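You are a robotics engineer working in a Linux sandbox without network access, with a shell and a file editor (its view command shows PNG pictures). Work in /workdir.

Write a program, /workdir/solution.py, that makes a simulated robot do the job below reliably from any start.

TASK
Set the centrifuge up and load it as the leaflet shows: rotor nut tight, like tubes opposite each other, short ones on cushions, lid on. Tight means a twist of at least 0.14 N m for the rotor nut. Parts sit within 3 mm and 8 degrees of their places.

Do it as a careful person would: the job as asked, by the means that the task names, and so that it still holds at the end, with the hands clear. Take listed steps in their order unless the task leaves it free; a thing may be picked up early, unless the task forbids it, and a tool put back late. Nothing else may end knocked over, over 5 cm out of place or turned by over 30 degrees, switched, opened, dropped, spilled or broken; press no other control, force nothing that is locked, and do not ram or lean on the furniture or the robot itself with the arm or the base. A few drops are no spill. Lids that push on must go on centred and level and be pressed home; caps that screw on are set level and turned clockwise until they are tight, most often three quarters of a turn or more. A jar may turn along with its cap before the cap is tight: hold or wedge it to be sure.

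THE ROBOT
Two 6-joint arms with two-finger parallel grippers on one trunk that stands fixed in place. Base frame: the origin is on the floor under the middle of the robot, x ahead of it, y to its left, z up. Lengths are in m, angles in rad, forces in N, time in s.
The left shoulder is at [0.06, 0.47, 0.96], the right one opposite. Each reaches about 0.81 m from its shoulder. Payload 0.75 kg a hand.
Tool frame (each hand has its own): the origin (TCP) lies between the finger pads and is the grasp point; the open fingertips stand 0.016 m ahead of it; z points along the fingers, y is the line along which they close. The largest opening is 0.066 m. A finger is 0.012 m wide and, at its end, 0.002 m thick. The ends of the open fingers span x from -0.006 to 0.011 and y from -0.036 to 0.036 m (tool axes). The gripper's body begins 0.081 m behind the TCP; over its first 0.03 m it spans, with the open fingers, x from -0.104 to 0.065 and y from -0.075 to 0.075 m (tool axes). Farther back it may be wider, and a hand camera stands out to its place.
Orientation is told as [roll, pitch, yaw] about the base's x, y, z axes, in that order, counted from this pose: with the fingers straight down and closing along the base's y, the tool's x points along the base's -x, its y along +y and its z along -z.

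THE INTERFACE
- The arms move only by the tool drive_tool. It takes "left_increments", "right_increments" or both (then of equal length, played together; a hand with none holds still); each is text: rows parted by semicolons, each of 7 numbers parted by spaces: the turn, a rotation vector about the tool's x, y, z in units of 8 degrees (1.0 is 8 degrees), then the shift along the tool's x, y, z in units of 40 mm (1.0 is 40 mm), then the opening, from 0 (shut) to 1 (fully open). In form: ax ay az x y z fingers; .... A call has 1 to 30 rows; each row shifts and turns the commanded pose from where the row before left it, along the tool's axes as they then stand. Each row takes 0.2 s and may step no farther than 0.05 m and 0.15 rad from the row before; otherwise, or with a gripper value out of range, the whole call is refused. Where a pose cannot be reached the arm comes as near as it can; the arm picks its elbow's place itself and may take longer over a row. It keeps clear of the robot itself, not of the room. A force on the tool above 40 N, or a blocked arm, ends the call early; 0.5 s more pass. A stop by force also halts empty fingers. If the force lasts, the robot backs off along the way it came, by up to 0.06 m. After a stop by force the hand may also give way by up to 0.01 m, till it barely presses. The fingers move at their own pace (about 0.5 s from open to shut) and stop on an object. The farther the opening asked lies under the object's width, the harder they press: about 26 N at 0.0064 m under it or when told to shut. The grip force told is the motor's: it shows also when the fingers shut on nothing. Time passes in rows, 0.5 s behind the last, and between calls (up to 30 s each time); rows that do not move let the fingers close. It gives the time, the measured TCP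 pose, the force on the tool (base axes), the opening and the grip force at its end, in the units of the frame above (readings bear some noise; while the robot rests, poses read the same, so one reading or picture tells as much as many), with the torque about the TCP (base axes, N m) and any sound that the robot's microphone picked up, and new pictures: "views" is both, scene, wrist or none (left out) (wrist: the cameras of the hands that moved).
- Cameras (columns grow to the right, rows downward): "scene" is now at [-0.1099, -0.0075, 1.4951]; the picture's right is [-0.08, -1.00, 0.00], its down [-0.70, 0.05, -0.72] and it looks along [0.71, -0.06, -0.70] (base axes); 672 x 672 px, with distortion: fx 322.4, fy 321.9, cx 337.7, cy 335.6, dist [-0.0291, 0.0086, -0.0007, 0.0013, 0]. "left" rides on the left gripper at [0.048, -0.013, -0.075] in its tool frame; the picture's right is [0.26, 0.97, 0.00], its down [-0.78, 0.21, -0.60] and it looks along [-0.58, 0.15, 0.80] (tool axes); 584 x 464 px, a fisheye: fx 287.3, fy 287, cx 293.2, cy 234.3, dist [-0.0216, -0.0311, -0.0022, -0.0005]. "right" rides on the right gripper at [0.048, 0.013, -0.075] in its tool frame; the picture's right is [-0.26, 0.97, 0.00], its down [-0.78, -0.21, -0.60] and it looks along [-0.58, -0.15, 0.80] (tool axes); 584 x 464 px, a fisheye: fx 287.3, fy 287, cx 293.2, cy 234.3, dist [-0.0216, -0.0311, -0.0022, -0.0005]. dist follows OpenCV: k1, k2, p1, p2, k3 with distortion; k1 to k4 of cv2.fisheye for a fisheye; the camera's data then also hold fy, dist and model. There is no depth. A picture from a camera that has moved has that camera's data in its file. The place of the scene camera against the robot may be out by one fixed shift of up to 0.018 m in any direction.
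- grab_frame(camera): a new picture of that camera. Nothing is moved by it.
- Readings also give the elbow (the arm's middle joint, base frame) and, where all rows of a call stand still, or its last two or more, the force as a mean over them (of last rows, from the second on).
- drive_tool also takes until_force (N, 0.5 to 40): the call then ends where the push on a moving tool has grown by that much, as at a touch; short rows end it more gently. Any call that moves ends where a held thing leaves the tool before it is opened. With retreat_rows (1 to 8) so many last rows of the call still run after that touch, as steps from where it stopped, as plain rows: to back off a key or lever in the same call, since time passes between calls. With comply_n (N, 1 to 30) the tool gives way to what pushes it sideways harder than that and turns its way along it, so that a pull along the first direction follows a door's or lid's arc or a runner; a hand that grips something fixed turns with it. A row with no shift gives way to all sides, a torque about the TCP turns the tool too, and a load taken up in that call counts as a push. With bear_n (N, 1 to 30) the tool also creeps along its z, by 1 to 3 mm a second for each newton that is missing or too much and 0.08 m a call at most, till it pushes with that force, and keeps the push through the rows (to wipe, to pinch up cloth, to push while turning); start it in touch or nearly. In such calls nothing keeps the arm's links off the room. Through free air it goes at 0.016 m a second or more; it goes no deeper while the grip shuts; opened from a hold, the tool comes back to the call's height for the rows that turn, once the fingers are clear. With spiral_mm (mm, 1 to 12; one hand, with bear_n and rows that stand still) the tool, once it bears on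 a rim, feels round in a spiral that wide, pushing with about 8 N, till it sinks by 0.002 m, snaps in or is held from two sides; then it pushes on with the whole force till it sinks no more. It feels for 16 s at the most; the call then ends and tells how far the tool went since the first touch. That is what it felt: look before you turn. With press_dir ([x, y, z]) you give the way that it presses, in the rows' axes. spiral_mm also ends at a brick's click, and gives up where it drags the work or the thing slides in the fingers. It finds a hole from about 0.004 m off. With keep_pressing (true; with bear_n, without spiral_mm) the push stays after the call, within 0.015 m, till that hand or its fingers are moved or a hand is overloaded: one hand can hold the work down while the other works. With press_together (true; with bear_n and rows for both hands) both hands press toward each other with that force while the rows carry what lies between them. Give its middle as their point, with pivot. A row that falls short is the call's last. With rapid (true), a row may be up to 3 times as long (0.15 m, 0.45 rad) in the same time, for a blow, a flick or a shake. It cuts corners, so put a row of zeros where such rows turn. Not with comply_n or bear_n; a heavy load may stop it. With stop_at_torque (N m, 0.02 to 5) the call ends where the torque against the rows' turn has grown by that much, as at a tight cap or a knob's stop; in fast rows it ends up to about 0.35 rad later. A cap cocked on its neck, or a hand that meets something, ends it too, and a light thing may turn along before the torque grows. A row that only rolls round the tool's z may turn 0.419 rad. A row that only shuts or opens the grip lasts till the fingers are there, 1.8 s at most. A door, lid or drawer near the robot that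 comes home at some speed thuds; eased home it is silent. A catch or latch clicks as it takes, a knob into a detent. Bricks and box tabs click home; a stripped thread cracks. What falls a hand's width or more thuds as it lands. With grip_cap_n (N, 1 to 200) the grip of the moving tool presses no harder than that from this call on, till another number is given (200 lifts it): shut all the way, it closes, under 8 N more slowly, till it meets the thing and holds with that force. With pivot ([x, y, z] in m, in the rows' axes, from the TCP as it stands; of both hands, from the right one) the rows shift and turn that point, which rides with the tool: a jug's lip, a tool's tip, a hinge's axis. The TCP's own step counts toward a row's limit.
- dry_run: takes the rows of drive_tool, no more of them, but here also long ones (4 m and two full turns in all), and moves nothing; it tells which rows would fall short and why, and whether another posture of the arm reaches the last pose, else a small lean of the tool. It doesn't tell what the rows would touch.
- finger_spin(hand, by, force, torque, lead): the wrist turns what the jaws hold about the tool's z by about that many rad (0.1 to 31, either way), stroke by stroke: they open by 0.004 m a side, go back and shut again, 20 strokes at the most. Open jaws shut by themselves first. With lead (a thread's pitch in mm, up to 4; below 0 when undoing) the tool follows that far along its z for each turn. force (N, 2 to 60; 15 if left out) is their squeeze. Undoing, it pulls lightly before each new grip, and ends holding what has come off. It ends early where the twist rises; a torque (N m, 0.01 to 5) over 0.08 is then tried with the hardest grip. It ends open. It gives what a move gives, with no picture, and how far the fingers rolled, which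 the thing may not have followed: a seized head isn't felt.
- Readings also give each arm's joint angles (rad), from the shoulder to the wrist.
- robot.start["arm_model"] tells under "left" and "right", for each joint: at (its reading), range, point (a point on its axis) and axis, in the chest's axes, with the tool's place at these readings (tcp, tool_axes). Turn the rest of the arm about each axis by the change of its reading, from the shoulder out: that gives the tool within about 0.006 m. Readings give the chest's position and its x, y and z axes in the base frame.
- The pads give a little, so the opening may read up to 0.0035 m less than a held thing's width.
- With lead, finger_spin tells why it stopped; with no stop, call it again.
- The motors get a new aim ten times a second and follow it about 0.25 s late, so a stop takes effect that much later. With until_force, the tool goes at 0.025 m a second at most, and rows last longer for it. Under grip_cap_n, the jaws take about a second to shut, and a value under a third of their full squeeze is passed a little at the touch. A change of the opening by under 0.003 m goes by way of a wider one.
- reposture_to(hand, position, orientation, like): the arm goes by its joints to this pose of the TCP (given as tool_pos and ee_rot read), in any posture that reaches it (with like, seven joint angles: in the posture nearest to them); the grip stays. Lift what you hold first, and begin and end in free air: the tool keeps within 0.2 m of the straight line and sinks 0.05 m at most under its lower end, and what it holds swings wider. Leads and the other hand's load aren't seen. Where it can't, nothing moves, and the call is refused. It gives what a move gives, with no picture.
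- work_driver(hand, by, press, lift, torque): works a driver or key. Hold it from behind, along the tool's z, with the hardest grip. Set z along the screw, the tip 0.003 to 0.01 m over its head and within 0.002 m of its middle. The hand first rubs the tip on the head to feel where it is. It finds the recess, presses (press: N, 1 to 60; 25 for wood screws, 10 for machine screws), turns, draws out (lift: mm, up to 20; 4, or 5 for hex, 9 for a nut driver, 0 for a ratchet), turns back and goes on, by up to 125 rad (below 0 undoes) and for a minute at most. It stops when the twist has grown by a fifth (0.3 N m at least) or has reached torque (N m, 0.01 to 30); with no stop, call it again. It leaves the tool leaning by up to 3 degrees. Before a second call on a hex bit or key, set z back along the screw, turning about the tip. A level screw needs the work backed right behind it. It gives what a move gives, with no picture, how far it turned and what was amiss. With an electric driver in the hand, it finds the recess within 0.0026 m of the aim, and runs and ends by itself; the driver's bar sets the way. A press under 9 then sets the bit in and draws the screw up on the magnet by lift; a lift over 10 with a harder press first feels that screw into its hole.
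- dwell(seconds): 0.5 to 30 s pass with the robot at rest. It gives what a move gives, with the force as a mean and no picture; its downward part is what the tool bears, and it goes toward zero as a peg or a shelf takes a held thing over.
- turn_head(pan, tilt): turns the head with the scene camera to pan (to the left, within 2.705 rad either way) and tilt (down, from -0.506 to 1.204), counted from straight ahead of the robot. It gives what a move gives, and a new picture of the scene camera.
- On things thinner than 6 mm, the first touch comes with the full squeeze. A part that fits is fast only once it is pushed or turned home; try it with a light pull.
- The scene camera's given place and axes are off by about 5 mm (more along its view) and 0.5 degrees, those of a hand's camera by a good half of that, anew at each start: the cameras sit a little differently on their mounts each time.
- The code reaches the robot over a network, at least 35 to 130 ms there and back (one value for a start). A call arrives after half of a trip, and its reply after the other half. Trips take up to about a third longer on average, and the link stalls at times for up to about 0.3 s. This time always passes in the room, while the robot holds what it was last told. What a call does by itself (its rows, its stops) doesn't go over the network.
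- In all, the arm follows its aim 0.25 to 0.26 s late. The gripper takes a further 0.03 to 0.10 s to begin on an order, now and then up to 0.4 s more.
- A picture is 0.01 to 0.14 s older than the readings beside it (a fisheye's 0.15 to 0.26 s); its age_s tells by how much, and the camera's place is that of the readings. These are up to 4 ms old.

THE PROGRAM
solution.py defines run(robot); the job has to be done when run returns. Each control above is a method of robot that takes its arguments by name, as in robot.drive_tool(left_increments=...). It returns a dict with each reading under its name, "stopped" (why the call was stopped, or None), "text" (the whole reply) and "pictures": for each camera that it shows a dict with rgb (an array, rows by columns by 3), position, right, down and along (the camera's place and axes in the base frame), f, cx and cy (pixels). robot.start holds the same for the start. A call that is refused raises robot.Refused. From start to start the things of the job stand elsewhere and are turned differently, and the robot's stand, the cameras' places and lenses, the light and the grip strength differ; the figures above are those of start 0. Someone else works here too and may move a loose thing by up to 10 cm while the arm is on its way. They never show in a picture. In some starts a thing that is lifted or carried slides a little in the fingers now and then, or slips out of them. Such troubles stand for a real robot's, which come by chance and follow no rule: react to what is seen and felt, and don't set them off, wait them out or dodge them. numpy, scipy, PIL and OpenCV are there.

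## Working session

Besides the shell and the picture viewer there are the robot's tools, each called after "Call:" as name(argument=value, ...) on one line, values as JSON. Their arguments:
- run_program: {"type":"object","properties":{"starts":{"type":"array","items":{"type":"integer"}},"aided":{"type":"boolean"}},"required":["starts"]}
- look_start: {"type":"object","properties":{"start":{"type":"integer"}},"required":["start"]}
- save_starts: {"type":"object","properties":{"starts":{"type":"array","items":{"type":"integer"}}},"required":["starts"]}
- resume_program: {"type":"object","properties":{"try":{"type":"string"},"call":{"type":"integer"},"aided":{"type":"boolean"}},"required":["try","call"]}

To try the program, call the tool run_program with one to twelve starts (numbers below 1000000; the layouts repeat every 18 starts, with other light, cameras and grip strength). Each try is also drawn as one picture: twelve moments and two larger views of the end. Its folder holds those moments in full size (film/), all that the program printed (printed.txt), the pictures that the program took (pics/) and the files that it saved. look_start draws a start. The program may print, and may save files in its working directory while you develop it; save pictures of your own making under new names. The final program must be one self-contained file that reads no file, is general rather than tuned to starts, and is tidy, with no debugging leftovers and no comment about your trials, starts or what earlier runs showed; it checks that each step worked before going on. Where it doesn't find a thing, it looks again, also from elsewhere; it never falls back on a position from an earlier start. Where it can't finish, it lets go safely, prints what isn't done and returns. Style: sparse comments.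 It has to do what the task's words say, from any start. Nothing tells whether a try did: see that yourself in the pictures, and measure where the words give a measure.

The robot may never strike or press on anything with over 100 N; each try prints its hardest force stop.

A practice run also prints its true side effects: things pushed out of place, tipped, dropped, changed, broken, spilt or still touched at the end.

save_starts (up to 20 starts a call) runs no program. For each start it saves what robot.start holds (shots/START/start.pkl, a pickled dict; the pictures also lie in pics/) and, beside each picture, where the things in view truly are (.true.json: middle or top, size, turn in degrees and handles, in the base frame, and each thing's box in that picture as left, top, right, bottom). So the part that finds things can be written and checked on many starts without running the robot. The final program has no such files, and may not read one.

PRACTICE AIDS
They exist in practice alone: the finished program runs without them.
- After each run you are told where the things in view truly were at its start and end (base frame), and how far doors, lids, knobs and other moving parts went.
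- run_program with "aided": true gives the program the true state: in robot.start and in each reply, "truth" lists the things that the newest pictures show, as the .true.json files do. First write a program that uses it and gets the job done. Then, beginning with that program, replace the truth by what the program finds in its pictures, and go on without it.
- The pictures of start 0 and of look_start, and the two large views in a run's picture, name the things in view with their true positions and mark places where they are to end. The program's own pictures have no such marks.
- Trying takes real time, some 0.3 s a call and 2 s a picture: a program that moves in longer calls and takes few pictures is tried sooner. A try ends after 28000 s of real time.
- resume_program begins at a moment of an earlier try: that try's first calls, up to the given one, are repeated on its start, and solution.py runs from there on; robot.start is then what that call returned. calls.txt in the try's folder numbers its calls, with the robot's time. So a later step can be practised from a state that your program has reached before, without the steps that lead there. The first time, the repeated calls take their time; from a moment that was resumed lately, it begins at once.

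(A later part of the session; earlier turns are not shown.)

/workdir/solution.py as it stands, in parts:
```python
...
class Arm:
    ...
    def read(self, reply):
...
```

View /workdir/v/b.png

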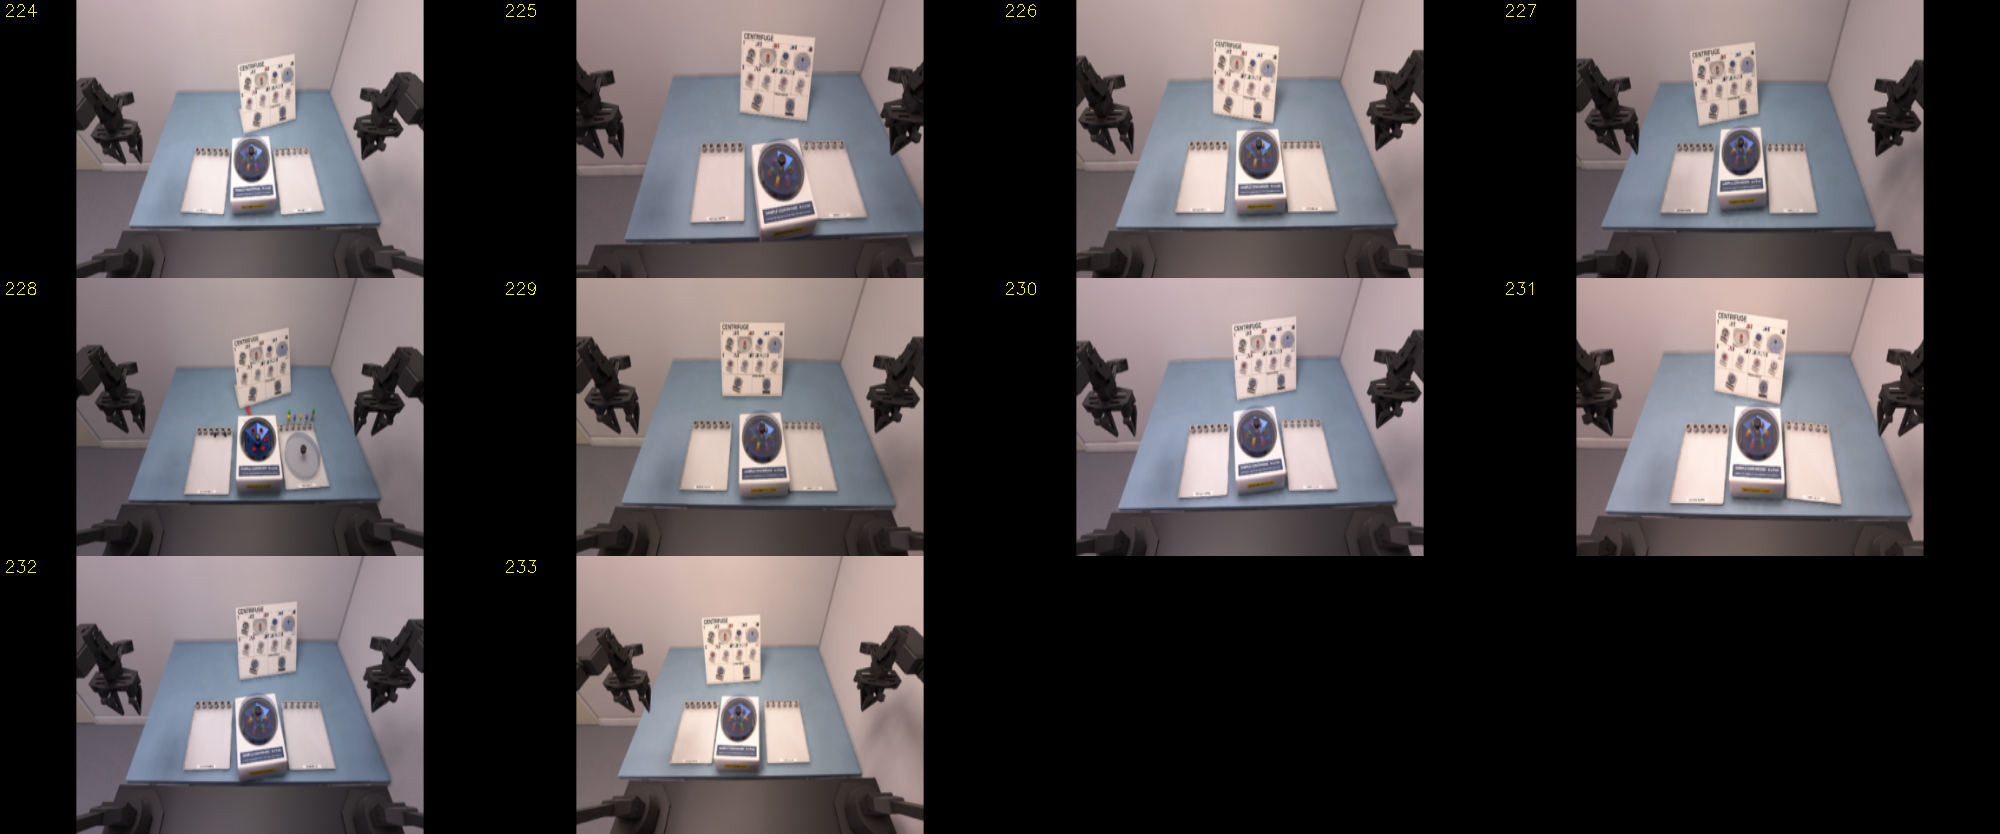

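View /workdir/runs/041_start228/film.png

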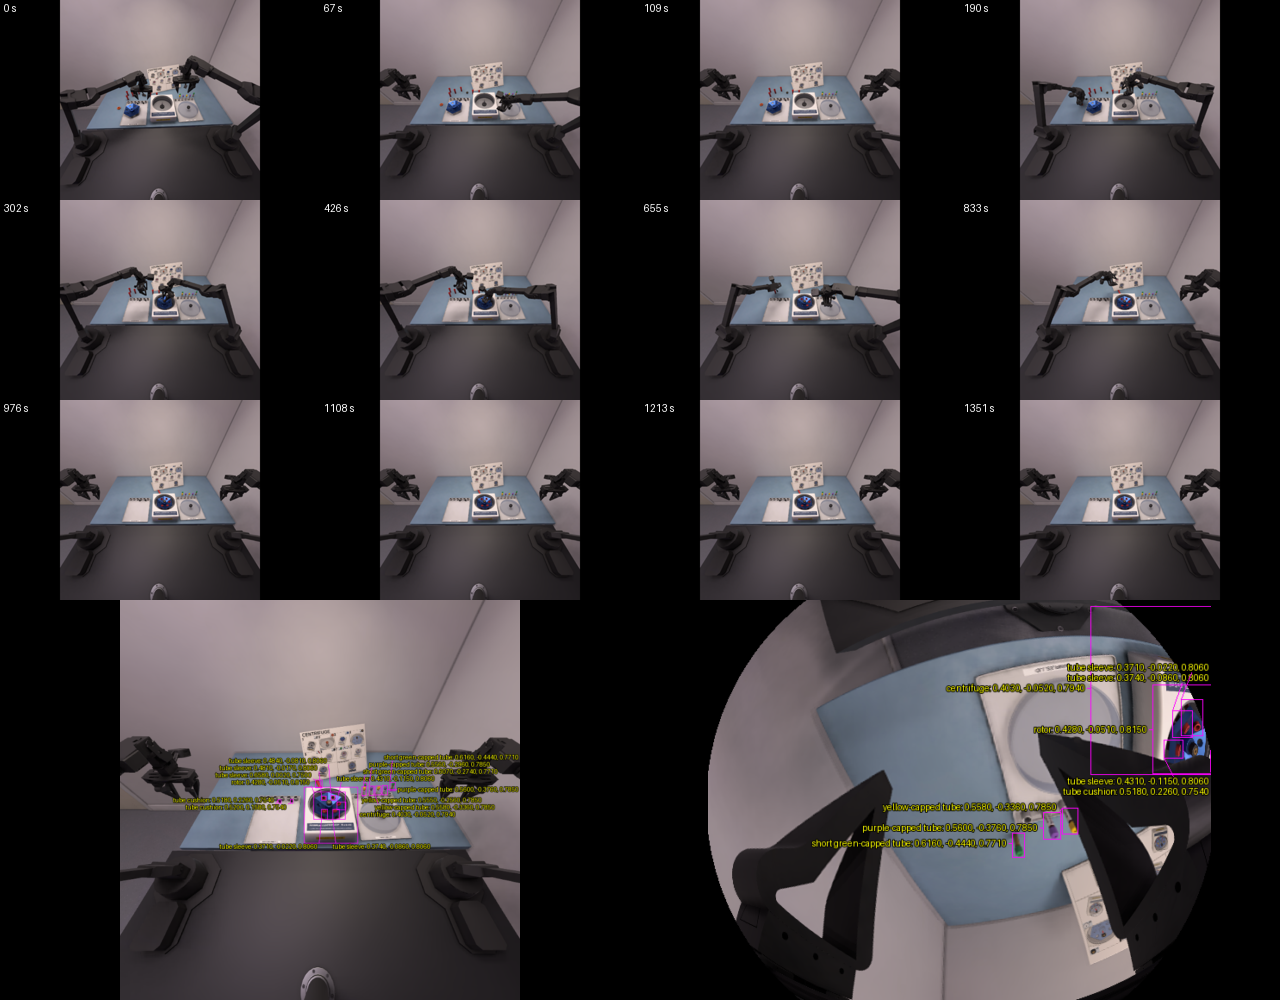

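```bash
cd /workdir && cmp solution.py dev/final_041.py && echo same && python3 -c "import ast;ast.parse(open('solution.py').read());print('parses')"
```

```text
same
parses
```

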